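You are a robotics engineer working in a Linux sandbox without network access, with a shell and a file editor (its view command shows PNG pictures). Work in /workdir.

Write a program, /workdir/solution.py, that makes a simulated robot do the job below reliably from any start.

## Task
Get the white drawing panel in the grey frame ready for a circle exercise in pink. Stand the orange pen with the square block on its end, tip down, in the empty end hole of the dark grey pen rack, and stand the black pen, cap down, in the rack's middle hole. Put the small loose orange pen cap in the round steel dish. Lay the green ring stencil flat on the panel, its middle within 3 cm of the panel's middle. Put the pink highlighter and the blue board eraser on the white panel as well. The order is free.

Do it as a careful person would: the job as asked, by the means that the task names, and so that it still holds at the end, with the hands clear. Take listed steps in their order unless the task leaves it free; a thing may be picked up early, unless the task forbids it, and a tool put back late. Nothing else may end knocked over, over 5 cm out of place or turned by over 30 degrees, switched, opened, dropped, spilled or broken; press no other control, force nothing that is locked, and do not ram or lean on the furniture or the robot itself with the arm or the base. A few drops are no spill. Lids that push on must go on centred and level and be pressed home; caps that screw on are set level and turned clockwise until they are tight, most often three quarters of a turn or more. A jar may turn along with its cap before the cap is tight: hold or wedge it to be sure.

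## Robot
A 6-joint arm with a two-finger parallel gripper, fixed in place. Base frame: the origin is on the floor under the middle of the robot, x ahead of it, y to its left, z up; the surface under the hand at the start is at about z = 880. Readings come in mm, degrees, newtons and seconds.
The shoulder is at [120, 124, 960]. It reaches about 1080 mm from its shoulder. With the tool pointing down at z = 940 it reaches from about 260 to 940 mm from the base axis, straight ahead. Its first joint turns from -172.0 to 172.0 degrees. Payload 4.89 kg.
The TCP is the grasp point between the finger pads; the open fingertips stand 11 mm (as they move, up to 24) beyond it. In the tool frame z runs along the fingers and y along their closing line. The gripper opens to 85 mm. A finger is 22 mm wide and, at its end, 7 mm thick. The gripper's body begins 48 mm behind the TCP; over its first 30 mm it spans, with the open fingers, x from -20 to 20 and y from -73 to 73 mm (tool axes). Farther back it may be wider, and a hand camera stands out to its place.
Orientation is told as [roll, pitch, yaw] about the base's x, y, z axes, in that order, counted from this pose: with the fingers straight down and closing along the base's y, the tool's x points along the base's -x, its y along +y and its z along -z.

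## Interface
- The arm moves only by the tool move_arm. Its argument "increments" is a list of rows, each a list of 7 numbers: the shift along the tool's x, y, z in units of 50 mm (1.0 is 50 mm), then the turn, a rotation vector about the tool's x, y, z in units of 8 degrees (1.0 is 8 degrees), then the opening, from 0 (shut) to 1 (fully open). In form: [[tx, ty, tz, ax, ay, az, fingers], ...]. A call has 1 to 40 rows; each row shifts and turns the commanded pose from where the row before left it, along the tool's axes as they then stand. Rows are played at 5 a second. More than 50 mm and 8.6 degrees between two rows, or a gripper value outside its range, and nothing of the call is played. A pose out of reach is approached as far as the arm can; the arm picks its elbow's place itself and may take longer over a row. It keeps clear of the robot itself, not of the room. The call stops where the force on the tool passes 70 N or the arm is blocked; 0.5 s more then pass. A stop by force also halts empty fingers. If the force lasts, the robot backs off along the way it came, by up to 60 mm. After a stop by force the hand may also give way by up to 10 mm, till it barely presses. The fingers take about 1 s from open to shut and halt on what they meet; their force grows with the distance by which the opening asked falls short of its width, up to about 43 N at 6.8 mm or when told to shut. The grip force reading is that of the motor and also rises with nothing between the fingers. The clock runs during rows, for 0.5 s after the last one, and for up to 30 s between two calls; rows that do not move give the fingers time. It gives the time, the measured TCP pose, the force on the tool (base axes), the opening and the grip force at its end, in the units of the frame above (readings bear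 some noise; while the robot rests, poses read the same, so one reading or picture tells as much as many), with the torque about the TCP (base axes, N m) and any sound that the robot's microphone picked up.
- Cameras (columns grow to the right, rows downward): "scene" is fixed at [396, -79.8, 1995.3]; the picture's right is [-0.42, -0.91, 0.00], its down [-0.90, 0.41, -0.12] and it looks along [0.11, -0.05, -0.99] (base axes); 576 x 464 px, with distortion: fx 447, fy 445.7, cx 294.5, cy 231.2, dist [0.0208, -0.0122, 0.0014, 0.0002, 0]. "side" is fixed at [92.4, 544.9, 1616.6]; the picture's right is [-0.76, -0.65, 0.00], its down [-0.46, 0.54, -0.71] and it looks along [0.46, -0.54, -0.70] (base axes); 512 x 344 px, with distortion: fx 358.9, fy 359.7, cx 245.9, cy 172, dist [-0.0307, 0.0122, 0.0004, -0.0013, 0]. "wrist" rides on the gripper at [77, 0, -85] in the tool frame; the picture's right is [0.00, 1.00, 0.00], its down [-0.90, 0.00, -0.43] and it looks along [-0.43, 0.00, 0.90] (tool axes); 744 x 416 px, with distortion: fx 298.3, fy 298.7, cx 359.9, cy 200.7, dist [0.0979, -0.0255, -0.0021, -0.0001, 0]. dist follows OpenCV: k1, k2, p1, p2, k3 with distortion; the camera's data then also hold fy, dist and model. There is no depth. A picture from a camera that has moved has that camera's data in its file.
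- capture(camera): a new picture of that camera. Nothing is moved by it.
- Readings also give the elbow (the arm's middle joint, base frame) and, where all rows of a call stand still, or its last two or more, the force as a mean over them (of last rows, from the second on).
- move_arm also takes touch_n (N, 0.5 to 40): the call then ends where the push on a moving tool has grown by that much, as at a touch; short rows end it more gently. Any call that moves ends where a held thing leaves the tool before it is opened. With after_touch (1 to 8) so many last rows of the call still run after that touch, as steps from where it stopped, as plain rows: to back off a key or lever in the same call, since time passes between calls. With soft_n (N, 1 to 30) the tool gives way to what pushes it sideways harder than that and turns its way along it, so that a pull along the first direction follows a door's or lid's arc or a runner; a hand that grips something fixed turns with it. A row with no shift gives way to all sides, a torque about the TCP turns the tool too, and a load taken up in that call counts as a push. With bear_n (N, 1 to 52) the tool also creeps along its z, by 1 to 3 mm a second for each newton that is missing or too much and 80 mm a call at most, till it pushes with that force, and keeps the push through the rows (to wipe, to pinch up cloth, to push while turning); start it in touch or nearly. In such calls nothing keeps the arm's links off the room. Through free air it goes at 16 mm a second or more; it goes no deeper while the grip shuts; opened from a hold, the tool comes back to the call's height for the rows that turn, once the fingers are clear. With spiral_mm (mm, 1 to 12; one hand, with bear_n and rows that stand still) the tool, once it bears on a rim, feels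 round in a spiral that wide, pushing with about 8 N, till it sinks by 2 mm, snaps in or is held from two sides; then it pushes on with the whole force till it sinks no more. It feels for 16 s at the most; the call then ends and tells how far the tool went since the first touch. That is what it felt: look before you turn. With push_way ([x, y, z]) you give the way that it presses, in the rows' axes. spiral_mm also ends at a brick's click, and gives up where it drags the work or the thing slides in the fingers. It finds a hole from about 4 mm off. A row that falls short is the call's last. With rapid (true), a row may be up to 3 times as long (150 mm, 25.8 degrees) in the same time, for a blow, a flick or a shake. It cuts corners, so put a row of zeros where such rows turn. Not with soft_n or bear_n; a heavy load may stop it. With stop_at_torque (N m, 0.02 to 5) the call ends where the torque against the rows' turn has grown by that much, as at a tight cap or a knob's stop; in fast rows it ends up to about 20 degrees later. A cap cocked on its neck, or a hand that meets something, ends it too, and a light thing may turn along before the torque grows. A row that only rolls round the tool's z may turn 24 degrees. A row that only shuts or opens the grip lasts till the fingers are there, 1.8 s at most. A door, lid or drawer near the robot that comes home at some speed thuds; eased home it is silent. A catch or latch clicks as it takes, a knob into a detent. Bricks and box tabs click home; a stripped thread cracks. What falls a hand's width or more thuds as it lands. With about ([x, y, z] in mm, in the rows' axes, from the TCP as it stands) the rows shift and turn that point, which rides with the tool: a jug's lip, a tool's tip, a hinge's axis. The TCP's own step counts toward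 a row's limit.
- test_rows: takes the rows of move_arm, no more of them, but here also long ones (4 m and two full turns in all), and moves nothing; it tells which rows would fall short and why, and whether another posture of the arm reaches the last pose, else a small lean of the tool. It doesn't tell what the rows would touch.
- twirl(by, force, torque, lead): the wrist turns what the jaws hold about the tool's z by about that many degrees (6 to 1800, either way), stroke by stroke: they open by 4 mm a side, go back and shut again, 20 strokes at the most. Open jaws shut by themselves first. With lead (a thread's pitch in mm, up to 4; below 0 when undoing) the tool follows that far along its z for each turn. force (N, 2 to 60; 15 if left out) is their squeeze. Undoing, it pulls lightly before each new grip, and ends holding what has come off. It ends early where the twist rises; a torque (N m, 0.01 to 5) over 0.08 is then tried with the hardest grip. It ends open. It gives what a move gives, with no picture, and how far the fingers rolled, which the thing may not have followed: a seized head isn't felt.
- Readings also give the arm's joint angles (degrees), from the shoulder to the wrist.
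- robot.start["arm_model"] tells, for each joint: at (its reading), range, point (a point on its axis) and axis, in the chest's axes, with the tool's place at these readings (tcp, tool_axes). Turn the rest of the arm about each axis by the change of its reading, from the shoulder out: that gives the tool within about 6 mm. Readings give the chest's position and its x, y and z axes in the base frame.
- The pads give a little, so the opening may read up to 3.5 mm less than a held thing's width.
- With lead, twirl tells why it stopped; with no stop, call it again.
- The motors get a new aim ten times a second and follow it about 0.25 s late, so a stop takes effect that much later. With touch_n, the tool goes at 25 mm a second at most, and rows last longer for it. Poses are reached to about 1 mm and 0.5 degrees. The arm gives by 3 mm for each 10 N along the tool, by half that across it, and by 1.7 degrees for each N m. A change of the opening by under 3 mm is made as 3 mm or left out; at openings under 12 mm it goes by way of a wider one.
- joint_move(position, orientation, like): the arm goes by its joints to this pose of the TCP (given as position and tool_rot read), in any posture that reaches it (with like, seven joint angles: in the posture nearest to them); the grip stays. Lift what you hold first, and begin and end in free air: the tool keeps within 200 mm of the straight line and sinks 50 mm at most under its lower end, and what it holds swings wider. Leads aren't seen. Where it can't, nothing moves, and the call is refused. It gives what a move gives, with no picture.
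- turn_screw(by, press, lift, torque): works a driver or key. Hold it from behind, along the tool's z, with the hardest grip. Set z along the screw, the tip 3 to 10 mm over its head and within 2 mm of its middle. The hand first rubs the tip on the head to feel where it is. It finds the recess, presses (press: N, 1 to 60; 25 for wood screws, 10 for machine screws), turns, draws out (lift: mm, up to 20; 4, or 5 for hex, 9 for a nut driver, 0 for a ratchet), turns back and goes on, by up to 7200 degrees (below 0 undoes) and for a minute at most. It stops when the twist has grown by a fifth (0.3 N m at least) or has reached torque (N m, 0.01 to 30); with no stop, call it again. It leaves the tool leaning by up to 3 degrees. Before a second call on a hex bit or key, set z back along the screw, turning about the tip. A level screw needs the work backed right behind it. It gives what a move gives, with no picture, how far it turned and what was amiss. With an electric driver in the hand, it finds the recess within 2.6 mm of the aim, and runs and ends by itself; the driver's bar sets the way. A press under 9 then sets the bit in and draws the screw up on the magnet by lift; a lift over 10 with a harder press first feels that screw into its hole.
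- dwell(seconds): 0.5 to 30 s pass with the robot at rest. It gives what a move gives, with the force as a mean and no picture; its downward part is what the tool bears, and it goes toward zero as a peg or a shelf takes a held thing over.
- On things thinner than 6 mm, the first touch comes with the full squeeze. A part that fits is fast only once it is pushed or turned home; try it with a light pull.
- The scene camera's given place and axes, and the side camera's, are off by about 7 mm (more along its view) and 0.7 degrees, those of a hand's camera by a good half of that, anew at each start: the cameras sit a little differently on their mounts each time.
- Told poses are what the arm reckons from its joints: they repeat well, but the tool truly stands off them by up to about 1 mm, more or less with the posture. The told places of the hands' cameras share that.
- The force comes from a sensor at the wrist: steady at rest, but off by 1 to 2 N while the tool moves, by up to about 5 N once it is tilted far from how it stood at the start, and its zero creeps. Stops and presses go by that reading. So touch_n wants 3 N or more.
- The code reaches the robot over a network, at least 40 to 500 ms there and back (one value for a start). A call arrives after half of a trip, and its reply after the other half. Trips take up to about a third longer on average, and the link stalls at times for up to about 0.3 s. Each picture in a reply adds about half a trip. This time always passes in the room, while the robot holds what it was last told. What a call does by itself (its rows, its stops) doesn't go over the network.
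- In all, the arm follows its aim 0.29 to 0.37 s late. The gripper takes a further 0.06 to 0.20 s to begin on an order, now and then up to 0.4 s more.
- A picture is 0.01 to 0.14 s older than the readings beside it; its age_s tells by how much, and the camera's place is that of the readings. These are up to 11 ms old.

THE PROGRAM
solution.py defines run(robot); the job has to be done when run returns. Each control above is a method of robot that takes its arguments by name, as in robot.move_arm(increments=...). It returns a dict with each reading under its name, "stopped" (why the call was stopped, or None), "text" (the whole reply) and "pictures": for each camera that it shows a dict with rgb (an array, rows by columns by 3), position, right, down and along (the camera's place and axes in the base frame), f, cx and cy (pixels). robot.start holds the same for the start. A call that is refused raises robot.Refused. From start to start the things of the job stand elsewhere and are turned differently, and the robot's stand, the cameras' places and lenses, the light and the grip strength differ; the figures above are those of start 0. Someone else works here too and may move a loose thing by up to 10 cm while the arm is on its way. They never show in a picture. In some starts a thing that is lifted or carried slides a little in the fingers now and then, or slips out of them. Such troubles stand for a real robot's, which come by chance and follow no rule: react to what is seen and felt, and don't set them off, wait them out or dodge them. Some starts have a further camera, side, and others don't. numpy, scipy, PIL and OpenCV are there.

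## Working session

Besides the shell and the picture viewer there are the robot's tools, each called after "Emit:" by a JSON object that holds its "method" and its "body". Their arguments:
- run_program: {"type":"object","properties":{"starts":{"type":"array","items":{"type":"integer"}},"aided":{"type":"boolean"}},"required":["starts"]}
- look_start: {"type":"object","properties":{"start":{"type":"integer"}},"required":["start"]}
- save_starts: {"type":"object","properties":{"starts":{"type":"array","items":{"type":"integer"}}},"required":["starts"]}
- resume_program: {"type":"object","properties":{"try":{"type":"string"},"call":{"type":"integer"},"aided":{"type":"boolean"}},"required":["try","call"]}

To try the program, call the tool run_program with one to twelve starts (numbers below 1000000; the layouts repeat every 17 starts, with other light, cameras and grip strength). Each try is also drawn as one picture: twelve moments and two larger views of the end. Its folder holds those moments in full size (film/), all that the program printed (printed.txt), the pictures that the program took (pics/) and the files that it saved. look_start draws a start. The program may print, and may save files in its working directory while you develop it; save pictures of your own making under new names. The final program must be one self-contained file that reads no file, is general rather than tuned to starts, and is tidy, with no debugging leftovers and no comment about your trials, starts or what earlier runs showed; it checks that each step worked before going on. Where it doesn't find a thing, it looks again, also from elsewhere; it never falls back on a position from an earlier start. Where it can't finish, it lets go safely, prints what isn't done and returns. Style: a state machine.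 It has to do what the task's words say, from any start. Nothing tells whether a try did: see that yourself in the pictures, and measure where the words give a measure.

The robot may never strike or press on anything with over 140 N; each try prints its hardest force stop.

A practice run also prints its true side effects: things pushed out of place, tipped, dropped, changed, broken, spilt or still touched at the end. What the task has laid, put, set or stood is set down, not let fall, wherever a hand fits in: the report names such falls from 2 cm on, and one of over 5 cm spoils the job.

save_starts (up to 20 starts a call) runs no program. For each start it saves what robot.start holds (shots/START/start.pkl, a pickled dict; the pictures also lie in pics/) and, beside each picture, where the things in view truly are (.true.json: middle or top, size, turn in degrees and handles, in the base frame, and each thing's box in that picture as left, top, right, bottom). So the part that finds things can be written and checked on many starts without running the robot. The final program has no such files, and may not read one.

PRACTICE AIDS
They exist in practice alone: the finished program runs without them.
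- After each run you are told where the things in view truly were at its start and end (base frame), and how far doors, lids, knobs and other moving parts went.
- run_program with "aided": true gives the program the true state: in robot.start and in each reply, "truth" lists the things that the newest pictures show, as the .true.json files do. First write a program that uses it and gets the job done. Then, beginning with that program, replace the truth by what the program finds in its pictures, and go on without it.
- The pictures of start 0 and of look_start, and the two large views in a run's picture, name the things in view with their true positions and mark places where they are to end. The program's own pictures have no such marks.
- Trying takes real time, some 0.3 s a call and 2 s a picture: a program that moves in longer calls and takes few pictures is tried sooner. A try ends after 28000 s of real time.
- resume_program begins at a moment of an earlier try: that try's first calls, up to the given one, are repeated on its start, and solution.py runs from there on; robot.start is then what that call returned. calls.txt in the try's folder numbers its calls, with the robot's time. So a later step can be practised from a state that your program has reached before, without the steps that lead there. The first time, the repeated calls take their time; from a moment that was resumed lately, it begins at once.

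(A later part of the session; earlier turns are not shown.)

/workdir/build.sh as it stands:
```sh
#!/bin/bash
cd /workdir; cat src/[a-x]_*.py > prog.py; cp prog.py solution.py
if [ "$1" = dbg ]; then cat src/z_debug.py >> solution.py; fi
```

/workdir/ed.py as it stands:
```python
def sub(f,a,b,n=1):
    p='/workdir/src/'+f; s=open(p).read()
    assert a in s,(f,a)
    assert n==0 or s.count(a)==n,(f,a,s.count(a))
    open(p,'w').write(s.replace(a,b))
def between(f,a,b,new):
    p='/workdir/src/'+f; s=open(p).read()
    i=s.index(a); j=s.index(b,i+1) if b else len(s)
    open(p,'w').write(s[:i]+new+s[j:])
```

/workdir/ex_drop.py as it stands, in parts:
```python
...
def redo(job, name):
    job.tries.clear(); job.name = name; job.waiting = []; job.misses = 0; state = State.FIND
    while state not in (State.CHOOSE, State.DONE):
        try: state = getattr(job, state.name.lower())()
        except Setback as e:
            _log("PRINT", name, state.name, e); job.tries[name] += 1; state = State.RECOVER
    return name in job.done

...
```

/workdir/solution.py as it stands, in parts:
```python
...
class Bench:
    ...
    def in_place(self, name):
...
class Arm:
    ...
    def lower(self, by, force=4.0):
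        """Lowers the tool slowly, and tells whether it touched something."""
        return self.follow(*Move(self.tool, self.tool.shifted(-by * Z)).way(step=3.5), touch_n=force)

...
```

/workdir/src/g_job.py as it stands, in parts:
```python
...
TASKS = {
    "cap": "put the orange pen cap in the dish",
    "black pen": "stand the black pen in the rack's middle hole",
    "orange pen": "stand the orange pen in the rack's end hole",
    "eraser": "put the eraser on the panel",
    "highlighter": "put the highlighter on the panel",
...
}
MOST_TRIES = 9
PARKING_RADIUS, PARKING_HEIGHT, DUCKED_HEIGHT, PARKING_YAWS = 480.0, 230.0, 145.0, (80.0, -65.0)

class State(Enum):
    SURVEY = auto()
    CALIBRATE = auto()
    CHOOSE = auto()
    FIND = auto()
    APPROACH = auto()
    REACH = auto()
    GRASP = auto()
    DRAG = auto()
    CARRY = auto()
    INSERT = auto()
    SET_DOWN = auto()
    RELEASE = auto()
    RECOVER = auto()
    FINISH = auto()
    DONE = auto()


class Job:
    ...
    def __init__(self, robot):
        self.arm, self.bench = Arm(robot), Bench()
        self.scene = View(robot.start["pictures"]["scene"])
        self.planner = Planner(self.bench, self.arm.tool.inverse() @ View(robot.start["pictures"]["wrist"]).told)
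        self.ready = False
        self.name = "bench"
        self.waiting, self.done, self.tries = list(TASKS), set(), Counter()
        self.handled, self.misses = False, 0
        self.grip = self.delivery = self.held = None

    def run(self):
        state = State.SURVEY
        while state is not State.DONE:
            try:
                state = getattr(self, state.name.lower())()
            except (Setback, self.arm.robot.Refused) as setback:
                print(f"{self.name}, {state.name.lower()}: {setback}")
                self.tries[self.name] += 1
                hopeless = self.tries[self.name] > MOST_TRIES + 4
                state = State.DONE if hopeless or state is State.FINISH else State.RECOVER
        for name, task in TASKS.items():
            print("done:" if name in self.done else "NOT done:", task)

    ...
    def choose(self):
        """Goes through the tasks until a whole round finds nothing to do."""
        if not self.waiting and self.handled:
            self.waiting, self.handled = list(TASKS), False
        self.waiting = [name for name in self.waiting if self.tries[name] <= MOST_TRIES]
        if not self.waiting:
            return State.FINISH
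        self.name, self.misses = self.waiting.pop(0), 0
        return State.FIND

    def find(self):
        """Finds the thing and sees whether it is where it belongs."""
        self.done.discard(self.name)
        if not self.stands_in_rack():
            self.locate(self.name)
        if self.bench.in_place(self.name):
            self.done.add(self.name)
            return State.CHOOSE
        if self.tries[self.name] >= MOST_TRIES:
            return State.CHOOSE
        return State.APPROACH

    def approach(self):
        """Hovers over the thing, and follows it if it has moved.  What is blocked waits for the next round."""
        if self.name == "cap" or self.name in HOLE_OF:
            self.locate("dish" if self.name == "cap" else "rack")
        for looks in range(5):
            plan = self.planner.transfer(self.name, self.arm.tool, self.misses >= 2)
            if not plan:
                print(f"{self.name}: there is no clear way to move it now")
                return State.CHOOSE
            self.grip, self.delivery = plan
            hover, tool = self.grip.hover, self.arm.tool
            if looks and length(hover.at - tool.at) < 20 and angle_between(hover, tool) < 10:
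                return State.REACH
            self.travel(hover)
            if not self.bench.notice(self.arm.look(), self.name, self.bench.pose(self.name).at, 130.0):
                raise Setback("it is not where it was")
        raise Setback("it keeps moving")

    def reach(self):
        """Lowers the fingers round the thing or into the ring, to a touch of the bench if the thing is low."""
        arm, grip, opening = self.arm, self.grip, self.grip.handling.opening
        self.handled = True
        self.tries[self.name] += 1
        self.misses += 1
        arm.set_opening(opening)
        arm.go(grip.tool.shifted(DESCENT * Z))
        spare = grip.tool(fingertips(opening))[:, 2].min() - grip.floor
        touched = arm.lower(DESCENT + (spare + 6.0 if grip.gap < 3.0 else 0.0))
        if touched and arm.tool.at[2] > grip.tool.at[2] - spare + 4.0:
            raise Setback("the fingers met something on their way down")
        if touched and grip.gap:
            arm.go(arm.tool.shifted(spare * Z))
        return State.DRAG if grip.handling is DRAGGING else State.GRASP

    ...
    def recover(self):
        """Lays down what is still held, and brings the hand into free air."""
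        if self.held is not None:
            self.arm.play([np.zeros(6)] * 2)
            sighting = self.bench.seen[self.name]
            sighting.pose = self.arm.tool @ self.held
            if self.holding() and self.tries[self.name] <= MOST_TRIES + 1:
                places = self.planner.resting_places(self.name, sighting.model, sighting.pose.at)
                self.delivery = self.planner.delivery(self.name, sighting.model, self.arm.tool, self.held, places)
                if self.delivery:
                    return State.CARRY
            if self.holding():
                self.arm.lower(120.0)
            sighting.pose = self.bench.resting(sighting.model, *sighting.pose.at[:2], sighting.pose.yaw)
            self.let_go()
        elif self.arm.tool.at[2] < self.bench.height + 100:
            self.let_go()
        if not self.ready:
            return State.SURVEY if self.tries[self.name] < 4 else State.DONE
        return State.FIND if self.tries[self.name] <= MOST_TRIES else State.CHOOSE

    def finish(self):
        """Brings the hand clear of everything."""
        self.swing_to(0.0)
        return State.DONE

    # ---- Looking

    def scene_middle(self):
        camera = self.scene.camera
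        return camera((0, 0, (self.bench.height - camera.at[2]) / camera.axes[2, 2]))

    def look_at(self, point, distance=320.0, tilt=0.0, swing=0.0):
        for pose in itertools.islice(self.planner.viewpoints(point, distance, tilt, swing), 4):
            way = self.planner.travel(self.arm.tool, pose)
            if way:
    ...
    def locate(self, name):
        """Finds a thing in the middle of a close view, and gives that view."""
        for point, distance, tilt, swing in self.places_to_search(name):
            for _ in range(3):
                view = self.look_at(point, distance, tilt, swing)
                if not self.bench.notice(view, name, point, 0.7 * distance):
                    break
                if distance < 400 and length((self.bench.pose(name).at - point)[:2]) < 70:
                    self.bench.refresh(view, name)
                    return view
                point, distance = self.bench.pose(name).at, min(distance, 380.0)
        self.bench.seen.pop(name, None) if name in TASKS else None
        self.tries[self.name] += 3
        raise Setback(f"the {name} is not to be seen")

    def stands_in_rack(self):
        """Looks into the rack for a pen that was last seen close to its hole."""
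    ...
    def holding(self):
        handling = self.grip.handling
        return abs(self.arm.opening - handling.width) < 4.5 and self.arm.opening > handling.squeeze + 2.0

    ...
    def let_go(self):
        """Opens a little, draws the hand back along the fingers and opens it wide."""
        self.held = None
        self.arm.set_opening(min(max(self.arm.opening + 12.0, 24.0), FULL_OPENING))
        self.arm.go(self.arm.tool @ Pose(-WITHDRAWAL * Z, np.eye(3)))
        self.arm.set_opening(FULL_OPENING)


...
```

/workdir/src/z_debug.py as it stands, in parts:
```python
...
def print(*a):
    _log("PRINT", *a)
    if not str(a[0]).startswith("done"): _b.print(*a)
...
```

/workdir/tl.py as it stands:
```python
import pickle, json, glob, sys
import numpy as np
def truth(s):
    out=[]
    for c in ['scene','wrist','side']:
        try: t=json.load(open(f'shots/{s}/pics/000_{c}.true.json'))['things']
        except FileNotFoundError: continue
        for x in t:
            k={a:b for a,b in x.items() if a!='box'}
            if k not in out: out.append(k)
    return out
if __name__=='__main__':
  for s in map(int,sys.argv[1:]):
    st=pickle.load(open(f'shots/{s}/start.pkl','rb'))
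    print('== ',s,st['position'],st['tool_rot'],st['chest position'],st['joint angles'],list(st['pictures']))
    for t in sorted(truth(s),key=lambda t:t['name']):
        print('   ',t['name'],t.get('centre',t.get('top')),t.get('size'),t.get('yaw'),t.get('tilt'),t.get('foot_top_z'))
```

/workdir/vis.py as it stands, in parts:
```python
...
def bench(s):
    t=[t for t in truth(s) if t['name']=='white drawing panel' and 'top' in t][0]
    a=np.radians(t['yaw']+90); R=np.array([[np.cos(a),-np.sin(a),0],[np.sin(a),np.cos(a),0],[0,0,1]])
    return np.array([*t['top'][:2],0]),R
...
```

```bash
cd /workdir && for r in runs/009_start0 runs/012_start0 runs/012_start3 runs/014_start0 runs/014_start2; do echo "== $r"; cut -c1-170 $r/log.txt | head -42; done; python - <<'E'
from tl import truth
print([t for t in truth(0) if 'stencil' in t['name']])
E
```

```text
== runs/009_start0
0 0 0 yaw -43 z 0.1 +4.3 F 1.0 10.5 o 71.6 g 40.4 LOST 14.9
0 68 0 yaw -56 z 0.3 +3.8 F 1.6 8.6 o 71.6 g 20.8 held 23.9
0 0 3 yaw -69 z 0.0 +4.4 F 6.9 16.1 o 71.6 g 40.1 LOST 14.1
30.5 0 3 yaw -82 z 0.3 +0.5 F 6.6 7.6 o 12.8 g 38.0 LOST 1.3
30.5 0 6 yaw -35 z 0.2 +0.4 F 12.5 12.7 o 12.8 g 36.8 LOST 6.1
30.5 10 3 yaw -48 z 0.3 +0.2 F 6.1 7.4 o 13.3 g 20.3 LOST 9.4
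0 0 0 yaw -61 z -0.1 +4.5 F 1.7 10.1 o 71.6 g 38.1 LOST 6.5
0 68 0 yaw -74 z 0.3 +3.7 F 1.3 8.1 o 71.9 g 20.0 held 23.7
0 0 3 yaw -87 z 0.3 +4.1 F 7.1 14.5 o 71.9 g 42.0 held 24.1
   lost on lowering
30.5 0 3 yaw -40 z 0.1 +0.5 F 7.7 8.5 o 13.3 g 39.0 LOST 21.0
30.5 0 6 yaw -53 z 0.2 +0.4 F 12.6 13.6 o 13.3 g 42.7 LOST 20.7
30.5 10 3 yaw -66 z 0.1 +0.4 F 7.2 7.8 o 13.3 g 18.5 LOST 1.2
0 0 0 yaw -79 z 0.4 +4.1 F 1.5 9.2 o 71.9 g 41.0 LOST 21.6
0 68 0 yaw -32 z 0.4 +3.6 F 1.9 10.1 o 71.6 g 16.0 held 24.4
0 0 3 yaw -45 z -0.1 +4.4 F 6.5 14.6 o 71.6 g 39.8 LOST 1.5
30.5 0 3 yaw -58 z -0.0 +0.5 F 7.1 8.1 o 13.3 g 42.3 LOST 14.0
30.5 0 6 yaw -71 z 0.1 +0.4 F 13.4 13.4 o 12.8 g 42.5 LOST 13.6
30.5 10 3 yaw -84 z 0.4 +0.3 F 6.6 7.3 o 13.3 g 14.2 held 23.8
== runs/012_start0
== runs/012_start3
== runs/014_start0
held dia68      z=892.4/896.1 o=71.3 g=17.3 Fz=10.0 up: o=71.3 g=16.0 end: o=71.3 g=17.0 ringz=1.3
LOST after 6.3s dia70      z=892.6/896.1 o=71.9 g=18.6 Fz=13.1 up: o=71.9 g=18.3
held dia68 77   z=894.1/896.1 o=71.6 g=17.0 Fz=5.4 up: o=71.3 g=16.4 end: o=71.3 g=16.2 ringz=0.7
held dia68 press z=892.5/896.0 o=71.9 g=20.0 Fz=21.3 up: o=71.9 g=18.7 end: o=71.9 g=18.4 ringz=0.9
LOST after 10.7s wall9      z=904.2/904.7 o=13.3 g=19.9 Fz=1.3 up: o=13.3 g=19.7
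LOST after 1.6s wall9 press z=904.2/904.5 o=13.3 g=20.3 Fz=11.1
NOT HELD inside34   z=904.5/905.6 o=34.5 g=0.2 Fz=2.8 up: o=34.5 g=0.1 end: o=34.5 g=0.0 ringz=-15.7
held dia68      z=892.5/896.2 o=71.3 g=19.7 Fz=11.3 up: o=71.3 g=19.0 end: o=71.3 g=19.1 ringz=0.8
held dia70      z=892.0/895.9 o=71.6 g=20.3 Fz=11.1 up: o=71.6 g=19.9 end: o=71.6 g=19.8 ringz=1.2
held dia68 77   z=894.4/896.1 o=71.6 g=16.5 Fz=5.9 up: o=71.6 g=21.0 end: o=71.6 g=21.0 ringz=0.8
LOST after 2.1s dia68 press z=892.3/895.9 o=71.9 g=16.2 Fz=19.4
LOST after 6.6s wall9      z=904.2/904.6 o=13.3 g=21.2 Fz=0.7 up: o=13.3 g=21.8
LOST after 6.0s wall9 press z=904.0/904.4 o=13.3 g=20.5 Fz=11.7 up: o=13.3 g=21.2
NOT HELD inside34   z=904.4/905.6 o=34.5 g=0.4 Fz=3.5 up: o=34.5 g=0.0 end: o=34.5 g=0.1 ringz=-16.1
held dia68      z=892.4/896.2 o=71.3 g=16.6 Fz=9.6 up: o=71.3 g=20.8 end: o=71.3 g=20.4 ringz=1.3
LOST after 2.2s dia70      z=892.2/896.2 o=71.6 g=20.2 Fz=10.4
LOST after 6.3s dia68 77   z=894.3/896.3 o=71.6 g=21.1 Fz=4.7 up: o=71.6 g=20.1
held dia68 press z=892.1/896.1 o=71.6 g=19.1 Fz=17.4 up: o=71.6 g=18.7 end: o=71.6 g=18.9 ringz=0.9
LOST after 1.3s wall9      z=904.2/906.5 o=7.2 g=0.1 Fz=7.3
held wall9 press z=904.2/904.5 o=13.3 g=21.0 Fz=12.0 up: o=13.3 g=21.0 end: o=13.3 g=20.9 ringz=1.6
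NOT HELD inside34   z=904.6/905.7 o=33.9 g=0.2 Fz=3.8 up: o=33.9 g=0.0 end: o=33.9 g=0.1 ringz=-16.0
held dia68      z=893.1/895.9 o=71.6 g=16.2 Fz=13.6 up: o=71.6 g=20.4 end: o=71.6 g=20.5 ringz=0.8
LOST after 1.5s dia70      z=892.2/896.1 o=71.9 g=20.3 Fz=10.6
held dia68 77   z=894.2/896.3 o=71.6 g=16.7 Fz=5.9 up: o=71.6 g=20.1 end: o=71.6 g=20.5 ringz=0.8
held dia68 press z=892.4/896.0 o=71.6 g=17.8 Fz=22.0 up: o=71.6 g=16.9 end: o=71.6 g=16.9 ringz=1.5
== runs/014_start2
LOST after 4.6s dia68      z=893.3/897.0 o=72.0 g=17.4 Fz=7.9 up: o=72.0 g=17.6
[{'name': 'circle stencil', 'centre': [397.0, -478.0, 881.0], 'size': [72.0, 72.0, 2.0], 'yaw': 43.0, 'tilt': 0, 'foot_top_z': [880.0, 882.0]}]cut: runs/012_start0/log.txt: No such file or directory
cut: runs/012_start3/log.txt: No such file or directory
```

```bash
cd /workdir && export OMP_NUM_THREADS=1 OPENBLAS_NUM_THREADS=1 && python - <<'E'
from ed import *
f='g_job.py'
sub(f,'MOST_TRIES = 9\n','MOST_TRIES, MOST_SETBACKS_IN_A_ROW = 16, 5\n')
sub(f,'    FINISH = auto()\n','    FINISH = auto()\n    GIVE_UP = auto()\n')
sub(f,"        self.handled, self.misses = False, 0\n","        self.handled, self.misses, self.setbacks = False, 0, 0\n")
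between(f,"                self.tries[self.name] += 1\n                hopeless","        for name, task in",'''                self.setbacks += 1
                if state in (State.FINISH, State.GIVE_UP):
                    state = State.DONE
                else:
                    state = State.RECOVER if self.setbacks < MOST_SETBACKS_IN_A_ROW else State.GIVE_UP
''')
sub(f,"if self.tries[name] <= MOST_TRIES]","if self.tries[name] < MOST_TRIES]")
between(f,"        self.done.discard(self.name)\n","    def approach",'''        self.done.discard(self.name)
        self.tries[self.name] += 1
        self.setbacks = 0
        if not self.stands_in_rack():
            self.locate(self.name)
        if self.bench.in_place(self.name):
            self.done.add(self.name)
            return State.CHOOSE
        return State.APPROACH if self.tries[self.name] < MOST_TRIES else State.CHOOSE

''')
sub(f,"        self.handled = True\n        self.tries[self.name] += 1\n","        self.handled = True\n")
sub(f,"if self.holding() and self.tries[self.name] <= MOST_TRIES + 1:","if self.holding() and self.setbacks < 3:")
sub(f,"            return State.SURVEY if self.tries[self.name] < 4 else State.DONE\n        return State.FIND if self.tries[self.name] <= MOST_TRIES else State.CHOOSE",
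"            return State.SURVEY\n        return State.FIND if self.tries[self.name] < MOST_TRIES else State.CHOOSE")
sub(f,"    # ---- Looking\n",'''    def give_up(self):
        """Lets go, having lowered what may still be held."""
        if self.held is not None:
            self.arm.lower(120.0)
        self.let_go()
        return State.DONE

    # ---- Looking
''')
sub(f,'''        self.bench.seen.pop(name, None) if name in TASKS else None
        self.tries[self.name] += 3
''','''        if name in TASKS:
            self.bench.seen.pop(name, None)
        self.tries[self.name] += MOST_TRIES // 3
''')
E
sed -i 's/_log("PRINT", name, state.name, e); job.tries\[name\] += 1; state = State.RECOVER/_log("PRINT", name, state.name, e); _b.print(name, state.name, str(e)[:50]); job.setbacks += 1; state = State.RECOVER if job.setbacks < 5 else State.DONE/' ex_drop.py
./build.sh dbg; cat ex_drop.py >> solution.py; cat >> solution.py <<'E'

CASES = {509: [("ring", -120, 5), ("ring", -108, -10), ("ring", -100, 10), ("ring", -112, -160)],
         2: [("cap", -96, 0), ("eraser", -110, 20, 20), ("highlighter", -100, -60, 0)],
         461: [("highlighter", -95, -20, 80), ("eraser", -112, 0, 90), ("cap", -115, 0)]}
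E
```

```text
(no output)
```

Emit:
{"method": "run_program", "body": {"starts": [12,13,15,16,2,0,4,9], "aided": true}}

```text
start 12: the program ran to its end; ended at 1560 s after 676 calls; force stops 0; side effects: stencil doesn't lie flat; picture: runs/019_start12/film.png
truly, at the start (base frame, mm): pen middle [809.0, 117.0, 894.0], turned 107.0 degrees; pen rack first hole top [540.0, -216.0, 886.0], turned -90.0 degrees; worn pen middle [432.0, -72.0, 886.0], turned -90.0 degrees; pen cap middle [540.0, 19.0, 893.0], turned -90.0 degrees; steel parts dish middle [412.0, 252.0, 901.0], turned -122.0 degrees; circle stencil middle [443.0, -485.0, 881.0], turned 44.0 degrees; white drawing panel top [798.0, 24.0, 885.0], turned -90.0 degrees; highlighter middle [703.0, -372.0, 888.0], turned 14.0 degrees; board eraser middle [883.0, -311.0, 894.0], turned 65.0 degrees; pen middle [540.0, -258.0, 961.0], turned -86.0 degrees; pen middle [540.0, -342.0, 961.0], turned -88.0 degrees; pen middle [540.0, -384.0, 961.0], turned -93.0 degrees; pen rack middle [540.0, -300.0, 914.0], turned -90.0 degrees; pen cap middle [369.0, -73.0, 885.0], turned -90.0 degrees; main switch middle [356.0, -270.0, 785.0], turned to 90.0 degrees (shut 0.0, open 90.0)
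truly, at the end (base frame, mm): pen middle [543.0, -218.0, 954.0], turned 90.0 degrees; pen rack first hole top [540.0, -216.0, 886.0], turned -90.0 degrees; worn pen middle [538.0, -299.0, 961.0], turned -72.0 degrees; pen cap middle [412.0, 249.0, 907.0], turned -60.0 degrees; steel parts dish middle [412.0, 252.0, 901.0], turned -122.0 degrees; circle stencil middle [689.0, -166.0, 886.0], turned 117.0 degrees; white drawing panel top [798.0, 24.0, 885.0], turned -90.0 degrees; highlighter middle [798.0, -67.0, 893.0], turned 0.0 degrees; board eraser middle [799.0, 102.0, 899.0], turned 1.0 degrees; pen middle [540.0, -258.0, 961.0], turned -86.0 degrees; pen rack middle [540.0, -300.0, 914.0], turned -90.0 degrees; pen middle [540.0, -342.0, 961.0], turned -88.0 degrees; pen cap middle [538.0, -300.0, 899.0], turned -72.0 degrees; pen middle [540.0, -384.0, 961.0], turned -93.0 degrees; white drawing panel middle [798.0, 17.0, 884.0], turned -90.0 degrees; drawing frame middle [800.0, 25.0, 883.0], turned -90.0 degrees
truly, parts that move: main switch turns from 0 (shut) to 90 (open) degrees: 90 at the start, 90 to 90 on the way, 90 at the end; wavy front clamp lever turns from 0 (shut) to 90 (open) degrees: -0 at the start, -0 to -0 on the way, -0 at the end; wavy rear clamp lever turns from 0 (shut) to 90 (open) degrees: -0 at the start, -0 to -0 on the way, -0 at the end; spiral front clamp lever turns from 0 (shut) to 90 (open) degrees: -0 at the start, -0 to -0 on the way, -0 at the end; pen drawer slides from 0 (shut) to 400 (open) mm: 0 at the start, 0 to 0 on the way, 0 at the end; spiral rear clamp lever turns from 0 (shut) to 90 (open) degrees: -0 at the start, -0 to -0 on the way, -0 at the end; emergency stop slides from 0 (shut) to 8 (open) mm: 0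 at the start, 0 to 0 on the way, 0 at the end; light knob turns from 0 (shut) to 90 (open) degrees: 90 at the start, 90 to 90 on the way, 90 at the end
ring, carry: stopped in row 4: the held thing left the tool; the commanded pose is now the measured one
ring, carry: stopped in row 5: the held thing left the tool; the commanded pose is now the measured one
ring, carry: stopped in row 35: the held thing left the tool; the commanded pose is now the measured one
ring CARRY the fingers are 69 mm apart
ring CARRY the fingers are 68 mm apart
ring GRASP the fingers are 70 mm apart
ring CARRY the fingers are 68 mm apart
ring CARRY stopped in row 4: the held thing left the tool; th
ring CARRY the fingers are 68 mm apart
ring CARRY stopped in row 4: the held thing left the tool; th
ring CARRY the fingers are 69 mm apart
ring CARRY stopped in row 4: the held thing left the tool; th
ring CARRY stopped in row 15: the held thing left the tool; t
ring CARRY stopped in row 1: the held thing left the tool; th
ring CARRY the fingers are 68 mm apart
EXP ring [-120, 5] ok {'ring': 14} 386
EXP ring [-108, -10] ok {'ring': 2} 30
EXP ring [-100, 10] ok {'ring': 2} 32
ring CARRY the fingers are 68 mm apart
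ring CARRY the fingers are 68 mm apart
ring GRASP the fingers are 70 mm apart
ring CARRY the fingers are 68 mm apart
ring CARRY the fingers are 68 mm apart
ring CARRY the fingers are 68 mm apart
ring CARRY the fingers are 68 mm apart
ring CARRY the fingers are 68 mm apart
ring CARRY the fingers are 68 mm apart
ring CARRY the fingers are 68 mm apart
ring CARRY the fingers are 68 mm apart
ring CARRY the fingers are 68 mm apart
ring CARRY the fingers are 68 mm apart
ring CARRY the fingers are 68 mm apart
ring CARRY the fingers are 68 mm apart
EXP ring [-112, -160] FAILED {'ring': 16} 488

start 13: the program ran to its end; ended at 621 s after 242 calls; force stops 0; side effects: none; picture: runs/019_start13/film.png
truly, at the start (base frame, mm): pen middle [690.0, -454.0, 894.0], turned 62.0 degrees; pen rack first hole top [265.0, -499.0, 886.0], turned -135.0 degrees; worn pen middle [290.0, -321.0, 886.0], turned -135.0 degrees; pen cap middle [431.0, -333.0, 893.0], turned -135.0 degrees; steel parts dish middle [513.0, -139.0, 901.0], turned 106.0 degrees; circle stencil middle [125.0, -717.0, 881.0], turned -67.0 degrees; white drawing panel top [617.0, -512.0, 885.0], turned -135.0 degrees; highlighter middle [441.0, -703.0, 888.0], turned 128.0 degrees; board eraser middle [375.0, -790.0, 894.0], turned -11.0 degrees; pen middle [146.0, -618.0, 961.0], turned -138.0 degrees; pen middle [175.0, -588.0, 961.0], turned -133.0 degrees; pen middle [235.0, -529.0, 961.0], turned -131.0 degrees; pen rack middle [205.0, -559.0, 914.0], turned -135.0 degrees; light knob middle [25.0, -477.0, 785.0], turned to 90.0 degrees (shut 0.0, open 90.0)
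truly, at the end (base frame, mm): pen middle [265.0, -503.0, 954.0], turned 24.0 degrees; pen rack first hole top [265.0, -499.0, 886.0], turned -135.0 degrees; worn pen middle [205.0, -559.0, 961.0], turned 67.0 degrees; pen cap middle [511.0, -140.0, 907.0], turned -104.0 degrees; steel parts dish middle [513.0, -139.0, 901.0], turned 106.0 degrees; circle stencil middle [619.0, -514.0, 886.0], turned -37.0 degrees; white drawing panel top [617.0, -511.0, 885.0], turned -135.0 degrees; highlighter middle [552.0, -574.0, 893.0], turned -45.0 degrees; board eraser middle [676.0, -457.0, 899.0], turned 136.0 degrees; white drawing panel middle [613.0, -516.0, 884.0], turned -135.0 degrees; drawing frame middle [619.0, -512.0, 883.0], turned -135.0 degrees; pen middle [235.0, -529.0, 961.0], turned -131.0 degrees; wavy front clamp lever middle [676.0, -300.0, 894.0], turned to -0.0 degrees (shut 0.0, open 90.0); pen rack middle [205.0, -559.0, 914.0], turned -135.0 degrees; pen cap middle [205.0, -559.0, 899.0], turned 67.0 degrees; pen middle [175.0, -588.0, 961.0], turned -133.0 degrees
truly, parts that move: light knob turns from 0 (shut) to 90 (open) degrees: 90 at the start, 90 to 90 on the way, 90 at the end; wavy front clamp lever turns from 0 (shut) to 90 (open) degrees: -0 at the start, -0 to -0 on the way, -0 at the end; wavy rear clamp lever turns from 0 (shut) to 90 (open) degrees: -0 at the start, -0 to -0 on the way, -0 at the end; spiral front clamp lever turns from 0 (shut) to 90 (open) degrees: -0 at the start, -0 to -0 on the way, -0 at the end; pen drawer slides from 0 (shut) to 400 (open) mm: 0 at the start, 0 to 0 on the way, 0 at the end; main switch turns from 0 (shut) to 90 (open) degrees: 90 at the start, 90 to 90 on the way, 90 at the end; spiral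 rear clamp lever turns from 0 (shut) to 90 (open) degrees: -0 at the start, -0 to -0 on the way, -0 at the end; wand switch slides from 0 (shut) to 8 (open) mm: 0 at the start, 0 to 0 on the way, 0 at the end
EXP cap [-96, 0] ok {'cap': 2} 42
EXP eraser [-110, 20, 20] ok {'eraser': 2} 36
EXP highlighter [-100, -60, 0] ok {'highlighter': 2} 38

start 15: the program ran to its end; ended at 901 s after 304 calls; force stops 0; side effects: eraser tipped; picture: runs/019_start15/film.png
truly, at the start (base frame, mm): pen middle [759.0, 117.0, 894.0], turned 107.0 degrees; pen rack first hole top [490.0, -216.0, 886.0], turned -90.0 degrees; worn pen middle [382.0, -72.0, 886.0], turned -90.0 degrees; pen cap middle [490.0, 19.0, 893.0], turned -90.0 degrees; steel parts dish middle [370.0, 292.0, 901.0], turned -61.0 degrees; circle stencil middle [340.0, -621.0, 881.0], turned 52.0 degrees; white drawing panel top [748.0, 24.0, 885.0], turned -90.0 degrees; highlighter middle [745.0, -384.0, 888.0], turned 93.0 degrees; board eraser middle [646.0, -435.0, 894.0], turned -54.0 degrees; wavy contour stand middle [669.0, 246.0, 1019.0], turned -135.0 degrees; wavy front clamp lever middle [640.0, 215.0, 894.0], turned to -0.0 degrees (shut 0.0, open 90.0); pen cap middle [319.0, -73.0, 885.0], turned -90.0 degrees; wavy rear clamp lever middle [690.0, 265.0, 894.0], turned to -0.0 degrees (shut 0.0, open 90.0); pen middle [490.0, -258.0, 961.0], turned -86.0 degrees; spiral contour stand middle [769.0, 296.0, 1029.0], turned -135.0 degrees; white drawing panel middle [748.0, 18.0, 884.0], turned -90.0 degrees
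truly, at the end (base frame, mm): pen middle [493.0, -214.0, 954.0], turned 93.0 degrees; pen rack first hole top [490.0, -216.0, 886.0], turned -90.0 degrees; worn pen middle [490.0, -299.0, 961.0], turned -73.0 degrees; pen cap middle [370.0, 291.0, 907.0], turned -46.0 degrees; steel parts dish middle [370.0, 292.0, 901.0], turned -61.0 degrees; circle stencil middle [750.0, 24.0, 886.0], turned 112.0 degrees; white drawing panel top [748.0, 24.0, 885.0], turned -90.0 degrees; highlighter middle [754.0, -66.0, 893.0], turned -180.0 degrees; board eraser middle [601.0, 23.0, 902.0], turned 90.0 degrees; pen middle [490.0, -258.0, 961.0], turned -86.0 degrees; wavy front clamp lever middle [640.0, 215.0, 894.0], turned to -0.0 degrees (shut 0.0, open 90.0); white drawing panel middle [748.0, 17.0, 884.0], turned -90.0 degrees; drawing frame middle [750.0, 25.0, 883.0], turned -90.0 degrees; wavy contour stand middle [669.0, 246.0, 1019.0], turned -135.0 degrees; pen rack middle [490.0, -300.0, 914.0], turned -90.0 degrees; wavy rear clamp lever middle [690.0, 265.0, 894.0], turned to -0.0 degrees (shut 0.0, open 90.0)
truly, parts that move: wavy front clamp lever turns from 0 (shut) to 90 (open) degrees: -0 at the start, -0 to -0 on the way, -0 at the end; wavy rear clamp lever turns from 0 (shut) to 90 (open) degrees: -0 at the start, -0 to -0 on the way, -0 at the end; spiral front clamp lever turns from 0 (shut) to 90 (open) degrees: -0 at the start, -0 to -0 on the way, -0 at the end; spiral rear clamp lever turns from 0 (shut) to 90 (open) degrees: -0 at the start, -0 to -0 on the way, -0 at the end; main switch turns from 0 (shut) to 90 (open) degrees: 90 at the start, 90 to 90 on the way, 90 at the end; wand switch slides from 0 (shut) to 8 (open) mm: 0 at the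 start, 0 to 0 on the way, 0 at the end; emergency stop slides from 0 (shut) to 8 (open) mm: 0 at the start, 0 to 0 on the way, 0 at the end
eraser, grasp: the fingers are 0 mm apart
ring, carry: stopped in row 19: the held thing left the tool; the commanded pose is now the measured one
highlighter GRASP the fingers are 24 mm apart
EXP highlighter [-95, -20, 80] ok {'highlighter': 3} 76
eraser APPROACH it is not where it was
eraser APPROACH it is not where it was
eraser APPROACH it is not where it was
eraser APPROACH it is not where it was
eraser APPROACH it is not where it was
eraser APPROACH it is not where it was
eraser APPROACH it is not where it was
eraser APPROACH it is not where it was
eraser APPROACH it is not where it was
eraser APPROACH it is not where it was
eraser APPROACH it is not where it was
eraser APPROACH it is not where it was
eraser APPROACH it is not where it was
eraser APPROACH it is not where it was
eraser APPROACH it is not where it was
EXP eraser [-112, 0, 90] FAILED {'eraser': 16} 234

start 16: the program ran to its end; ended at 482 s after 172 calls; force stops 0; side effects: none; picture: runs/019_start16/film.png
truly, at the start (base frame, mm): pen middle [759.0, 167.0, 894.0], turned 107.0 degrees; pen rack first hole top [490.0, -166.0, 886.0], turned -90.0 degrees; worn pen middle [382.0, -22.0, 886.0], turned -90.0 degrees; pen rack third hole top [490.0, -250.0, 886.0], turned -90.0 degrees; pen cap middle [490.0, 69.0, 893.0], turned -90.0 degrees; steel parts dish middle [371.0, 341.0, 901.0], turned 166.0 degrees; circle stencil middle [394.0, -523.0, 881.0], turned -57.0 degrees; white drawing panel top [748.0, 74.0, 885.0], turned -90.0 degrees; highlighter middle [763.0, -132.0, 888.0], turned -180.0 degrees; board eraser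 middle [857.0, -372.0, 894.0], turned 100.0 degrees; pen middle [490.0, -208.0, 961.0], turned -86.0 degrees; pen middle [490.0, -292.0, 961.0], turned -88.0 degrees; pen middle [490.0, -334.0, 961.0], turned -93.0 degrees; pen rack middle [490.0, -250.0, 914.0], turned -90.0 degrees; pen cap middle [319.0, -23.0, 885.0], turned -90.0 degrees; white drawing panel middle [748.0, 67.0, 884.0], turned -90.0 degrees
truly, at the end (base frame, mm): pen middle [487.0, -167.0, 954.0], turned 91.0 degrees; pen rack first hole top [490.0, -166.0, 886.0], turned -90.0 degrees; worn pen middle [490.0, -249.0, 961.0], turned -69.0 degrees; pen cap middle [373.0, 339.0, 907.0], turned -75.0 degrees; steel parts dish middle [371.0, 341.0, 901.0], turned 166.0 degrees; circle stencil middle [751.0, 74.0, 886.0], turned 3.0 degrees; white drawing panel top [748.0, 74.0, 885.0], turned -90.0 degrees; highlighter middle [755.0, -16.0, 893.0], turned -180.0 degrees; board eraser middle [752.0, 163.0, 899.0], turned -180.0 degrees; pen middle [490.0, -208.0, 961.0], turned -86.0 degrees; pen middle [490.0, -292.0, 961.0], turned -88.0 degrees; pen rack middle [490.0, -250.0, 914.0], turned -90.0 degrees; white drawing panel middle [748.0, 67.0, 884.0], turned -90.0 degrees; drawing frame middle [750.0, 75.0, 883.0], turned -90.0 degrees; pen cap middle [490.0, -250.0, 899.0], turned -69.0 degrees; pen middle [490.0, -334.0, 961.0], turned -93.0 degrees
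truly, parts that move: wavy front clamp lever turns from 0 (shut) to 90 (open) degrees: -0 at the start, -0 to -0 on the way, -0 at the end; wavy rear clamp lever turns from 0 (shut) to 90 (open) degrees: -0 at the start, -0 to -0 on the way, -0 at the end; spiral front clamp lever turns from 0 (shut) to 90 (open) degrees: -0 at the start, -0 to -0 on the way, -0 at the end; pen drawer slides from 0 (shut) to 400 (open) mm: 0 at the start, 0 to 0 on the way, 0 at the end; main switch turns from 0 (shut) to 90 (open) degrees: 90 at the start, 90 to 90 on the way, 90 at the end; spiral rear clamp lever turns from 0 (shut) to 90 (open) degrees: -0 at the start, -0 to -0 on the way, -0 at the end; wand switch slides from 0 (shut) to 8 (open) mm: 0 at the start, 0 to 0 on the way, 0 at the end; emergency stop slides from 0 (shut) to 8 (open) mm: 0 at the start, 0 to 0 on the way, 0 at the end
highlighter, grasp: the fingers are 0 mm apart

start 2: the program ran to its end; ended at 423 s after 157 calls; force stops 0; side effects: none; picture: runs/019_start2/film.png
truly, at the start (base frame, mm): pen middle [859.0, 167.0, 894.0], turned 107.0 degrees; pen rack first hole top [590.0, -166.0, 886.0], turned -90.0 degrees; worn pen middle [482.0, -22.0, 886.0], turned -90.0 degrees; pen rack third hole top [590.0, -250.0, 886.0], turned -90.0 degrees; pen cap middle [590.0, 69.0, 893.0], turned -90.0 degrees; steel parts dish middle [491.0, 251.0, 901.0], turned 4.0 degrees; circle stencil middle [544.0, -630.0, 881.0], turned 70.0 degrees; white drawing panel top [848.0, 74.0, 885.0], turned -90.0 degrees; highlighter middle [859.0, -160.0, 888.0], turned 14.0 degrees; board eraser middle [875.0, -318.0, 894.0], turned -29.0 degrees; pen cap middle [419.0, -23.0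, 885.0], turned -90.0 degrees
truly, at the end (base frame, mm): pen middle [587.0, -168.0, 954.0], turned 92.0 degrees; worn pen middle [590.0, -250.0, 961.0], turned -67.0 degrees; pen rack third hole top [590.0, -250.0, 886.0], turned -90.0 degrees; pen cap middle [489.0, 250.0, 907.0], turned -60.0 degrees; steel parts dish middle [491.0, 251.0, 901.0], turned 4.0 degrees; circle stencil middle [851.0, 74.0, 886.0], turned 130.0 degrees; white drawing panel top [848.0, 74.0, 885.0], turned -90.0 degrees; highlighter middle [845.0, -16.0, 893.0], turned 0.0 degrees; board eraser middle [853.0, 164.0, 899.0], turned 0.0 degrees; pen middle [590.0, -208.0, 961.0], turned -86.0 degrees; pen middle [590.0, -292.0, 961.0], turned -88.0 degrees; pen rack middle [590.0, -250.0, 914.0], turned -90.0 degrees; pen cap middle [590.0, -251.0, 899.0], turned -67.0 degrees; pen middle [590.0, -334.0, 961.0], turned -93.0 degrees; white drawing panel middle [848.0, 68.0, 884.0], turned -90.0 degrees; drawing frame middle [850.0, 75.0, 883.0], turned -90.0 degrees
truly, parts that move: main switch turns from 0 (shut) to 90 (open) degrees: 90 at the start, 90 to 90 on the way, 90 at the end; wavy front clamp lever turns from 0 (shut) to 90 (open) degrees: -0 at the start, -0 to -0 on the way, -0 at the end; wavy rear clamp lever turns from 0 (shut) to 90 (open) degrees: -0 at the start, -0 to -0 on the way, -0 at the end; spiral front clamp lever turns from 0 (shut) to 90 (open) degrees: -0 at the start, -0 to -0 on the way, -0 at the end; light knob turns from 0 (shut) to 90 (open) degrees: 90 at the start, 90 to 90 on the way, 90 at the end; pen drawer slides from 0 (shut) to 400 (open) mm: 0 at the start, 0 to 0 on the way, 0 at the end; reset button slides from 0 (shut) to 4 (open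) mm: -0 at the start, -0 to -0 on the way, -0 at the end; spiral rear clamp lever turns from 0 (shut) to 90 (open) degrees: -0 at the start, -0 to -0 on the way, -0 at the end

start 0: the program ran to its end; ended at 450 s after 170 calls; force stops 0; side effects: none; picture: runs/019_start0/film.png
truly, at the start (base frame, mm): pen middle [809.0, 167.0, 894.0], turned 107.0 degrees; pen rack first hole top [540.0, -166.0, 886.0], turned -90.0 degrees; worn pen middle [432.0, -22.0, 886.0], turned -90.0 degrees; pen cap middle [540.0, 69.0, 893.0], turned -90.0 degrees; steel parts dish middle [440.0, 237.0, 901.0], turned -44.0 degrees; circle stencil middle [397.0, -478.0, 881.0], turned 43.0 degrees; white drawing panel top [798.0, 74.0, 885.0], turned -90.0 degrees; highlighter middle [857.0, -358.0, 888.0], turned 56.0 degrees; board eraser middle [674.0, -170.0, 894.0], turned 165.0 degrees; pen middle [540.0, -208.0, 961.0], turned -86.0 degrees; pen middle [540.0, -292.0, 961.0], turned -88.0 degrees; pen rack middle [540.0, -250.0, 914.0], turned -90.0 degrees; pen middle [540.0, -334.0, 961.0], turned -93.0 degrees; pen cap middle [369.0, -23.0, 885.0], turned -90.0 degrees; white drawing panel middle [798.0, 67.0, 884.0], turned -90.0 degrees; drawing frame middle [800.0, 75.0, 883.0], turned -90.0 degrees
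truly, at the end (base frame, mm): pen middle [543.0, -165.0, 954.0], turned 92.0 degrees; pen rack first hole top [540.0, -166.0, 886.0], turned -90.0 degrees; worn pen middle [540.0, -251.0, 961.0], turned -69.0 degrees; pen cap middle [438.0, 235.0, 907.0], turned -90.0 degrees; steel parts dish middle [440.0, 237.0, 901.0], turned -44.0 degrees; circle stencil middle [803.0, 73.0, 886.0], turned 102.0 degrees; white drawing panel top [798.0, 74.0, 885.0], turned -90.0 degrees; highlighter middle [792.0, -16.0, 893.0], turned 0.0 degrees; board eraser middle [802.0, 164.0, 899.0], turned -180.0 degrees; pen middle [540.0, -208.0, 961.0], turned -86.0 degrees; pen middle [540.0, -292.0, 961.0], turned -88.0 degrees; pen rack middle [540.0, -250.0, 914.0], turned -90.0 degrees; pen cap middle [540.0, -252.0, 899.0], turned -69.0 degrees; pen middle [540.0, -334.0, 961.0], turned -93.0 degrees; white drawing panel middle [798.0, 67.0, 884.0], turned -90.0 degrees; drawing frame middle [800.0, 75.0, 883.0], turned -90.0 degrees
truly, parts that move: wavy front clamp lever turns from 0 (shut) to 90 (open) degrees: -0 at the start, -0 to -0 on the way, -0 at the end; main switch turns from 0 (shut) to 90 (open) degrees: 90 at the start, 90 to 90 on the way, 90 at the end; light knob turns from 0 (shut) to 90 (open) degrees: 90 at the start, 90 to 90 on the way, 90 at the end; wavy rear clamp lever turns from 0 (shut) to 90 (open) degrees: -0 at the start, -0 to -0 on the way, -0 at the end; spiral front clamp lever turns from 0 (shut) to 90 (open) degrees: -0 at the start, -0 to -0 on the way, -0 at the end; pen drawer slides from 0 (shut) to 400 (open) mm: 0 at the start, 0 to 0 on the way, 0 at the end; spiral rear clamp lever turns from 0 (shut) to 90 (open) degrees: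 -0 at the start, -0 to -0 on the way, -0 at the end; wand switch slides from 0 (shut) to 8 (open) mm: 0 at the start, 0 to 0 on the way, 0 at the end
ring, carry: stopped in row 4: the held thing left the tool; the commanded pose is now the measured one

start 4: the program ran to its end; ended at 517 s after 183 calls; force stops 0; side effects: none; picture: runs/019_start4/film.png
truly, at the start (base frame, mm): pen middle [809.0, 167.0, 894.0], turned 107.0 degrees; pen rack first hole top [540.0, -166.0, 886.0], turned -90.0 degrees; worn pen middle [432.0, -22.0, 886.0], turned -90.0 degrees; pen cap middle [540.0, 69.0, 893.0], turned -90.0 degrees; steel parts dish middle [517.0, 317.0, 901.0], turned -115.0 degrees; circle stencil middle [491.0, -573.0, 881.0], turned -55.0 degrees; white drawing panel top [798.0, 74.0, 885.0], turned -90.0 degrees; highlighter middle [813.0, -209.0, 888.0], turned -32.0 degrees; board eraser middle [770.0, -321.0, 894.0], turned -67.0 degrees; pen middle [540.0, -208.0, 961.0], turned -86.0 degrees; pen middle [540.0, -292.0, 961.0], turned -88.0 degrees; pen rack middle [540.0, -250.0, 914.0], turned -90.0 degrees; pen cap middle [369.0, -23.0, 885.0], turned -90.0 degrees; pen middle [540.0, -334.0, 961.0], turned -93.0 degrees; white drawing panel middle [798.0, 67.0, 884.0], turned -90.0 degrees; drawing frame middle [800.0, 75.0, 883.0], turned -90.0 degrees
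truly, at the end (base frame, mm): pen middle [538.0, -164.0, 954.0], turned 90.0 degrees; pen rack first hole top [540.0, -166.0, 886.0], turned -90.0 degrees; worn pen middle [542.0, -250.0, 961.0], turned -69.0 degrees; pen cap middle [514.0, 315.0, 907.0], turned -88.0 degrees; steel parts dish middle [517.0, 317.0, 901.0], turned -115.0 degrees; circle stencil middle [801.0, 73.0, 886.0], turned 9.0 degrees; white drawing panel top [798.0, 74.0, 885.0], turned -90.0 degrees; highlighter middle [795.0, -17.0, 893.0], turned -1.0 degrees; board eraser middle [799.0, 163.0, 899.0], turned 0.0 degrees; pen middle [540.0, -208.0, 961.0], turned -86.0 degrees; pen middle [540.0, -292.0, 961.0], turned -88.0 degrees; pen rack middle [540.0, -250.0, 914.0], turned -90.0 degrees; pen cap middle [542.0, -250.0, 899.0], turned -69.0 degrees; pen middle [540.0, -334.0, 961.0], turned -93.0 degrees; white drawing panel middle [798.0, 67.0, 884.0], turned -90.0 degrees; drawing frame middle [800.0, 75.0, 883.0], turned -90.0 degrees
truly, parts that move: wavy front clamp lever turns from 0 (shut) to 90 (open) degrees: -0 at the start, -0 to -0 on the way, -0 at the end; wavy rear clamp lever turns from 0 (shut) to 90 (open) degrees: -0 at the start, -0 to -0 on the way, -0 at the end; spiral front clamp lever turns from 0 (shut) to 90 (open) degrees: -0 at the start, -0 to -0 on the way, -0 at the end; magazine front clamp lever turns from 0 (shut) to 90 (open) degrees: -0 at the start, -0 to -0 on the way, -0 at the end; spiral rear clamp lever turns from 0 (shut) to 90 (open) degrees: -0 at the start, -0 to -0 on the way, -0 at the end; pen drawer slides from 0 (shut) to 400 (open) mm: 0 at the start, 0 to 0 on the way, 0 at the end; main switch turns from 0 (shut) to 90 (open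) degrees: 90 at the start, 90 to 90 on the way, 90 at the end; wand switch slides from 0 (shut) to 8 (open) mm: 0 at the start, 0 to 0 on the way, 0 at the end
ring, carry: stopped in row 7: the held thing left the tool; the commanded pose is now the measured one

start 9: the program ran to its end; ended at 510 s after 188 calls; force stops 0; side effects: none; picture: runs/019_start9/film.png
truly, at the start (base frame, mm): pen middle [726.0, -490.0, 894.0], turned 62.0 degrees; pen rack first hole top [300.0, -535.0, 886.0], turned -135.0 degrees; worn pen middle [325.0, -356.0, 886.0], turned -135.0 degrees; pen rack third hole top [241.0, -594.0, 886.0], turned -135.0 degrees; pen cap middle [466.0, -368.0, 893.0], turned -135.0 degrees; steel parts dish middle [635.0, -147.0, 901.0], turned 40.0 degrees; circle stencil middle [85.0, -682.0, 881.0], turned -2.0 degrees; white drawing panel top [652.0, -547.0, 885.0], turned -135.0 degrees; highlighter middle [308.0, -821.0, 888.0], turned 149.0 degrees; board eraser middle [511.0, -787.0, 894.0], turned -130.0 degrees; pen cap middle [281.0, -313.0, 885.0], turned -135.0 degrees; pen middle [270.0, -564.0, 961.0], turned -131.0 degrees; pen rack middle [241.0, -594.0, 914.0], turned -135.0 degrees; pen middle [211.0, -624.0, 961.0], turned -133.0 degrees; wavy front clamp lever middle [711.0, -336.0, 894.0], turned to -0.0 degrees (shut 0.0, open 90.0); wavy contour stand middle [753.0, -334.0, 1019.0], turned -180.0 degrees
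truly, at the end (base frame, mm): pen middle [300.0, -531.0, 954.0], turned 46.0 degrees; pen rack first hole top [300.0, -535.0, 886.0], turned -135.0 degrees; worn pen middle [240.0, -594.0, 961.0], turned -128.0 degrees; pen rack third hole top [241.0, -594.0, 886.0], turned -135.0 degrees; pen cap middle [632.0, -148.0, 907.0], turned -106.0 degrees; steel parts dish middle [635.0, -147.0, 901.0], turned 40.0 degrees; circle stencil middle [652.0, -551.0, 886.0], turned 52.0 degrees; white drawing panel top [653.0, -546.0, 885.0], turned -135.0 degrees; highlighter middle [590.0, -616.0, 893.0], turned 135.0 degrees; board eraser middle [709.0, -495.0, 899.0], turned -45.0 degrees
truly, parts that move: wavy front clamp lever turns from 0 (shut) to 90 (open) degrees: -0 at the start, -0 to -0 on the way, -0 at the end; main switch turns from 0 (shut) to 90 (open) degrees: 90 at the start, 90 to 90 on the way, 90 at the end; wavy rear clamp lever turns from 0 (shut) to 90 (open) degrees: -0 at the start, -0 to -0 on the way, -0 at the end; spiral front clamp lever turns from 0 (shut) to 90 (open) degrees: -0 at the start, -0 to -0 on the way, -0 at the end; pen drawer slides from 0 (shut) to 400 (open) mm: 0 at the start, 0 to 0 on the way, 0 at the end; spiral rear clamp lever turns from 0 (shut) to 90 (open) degrees: -0 at the start, -0 to -0 on the way, -0 at the end; light knob turns from 0 (shut) to 90 (open) degrees: 90 at the start, 90 to 90 on the way, 90 at the end
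black pen, carry: stopped in row 9: the held thing left the tool; the commanded pose is now the measured one
```

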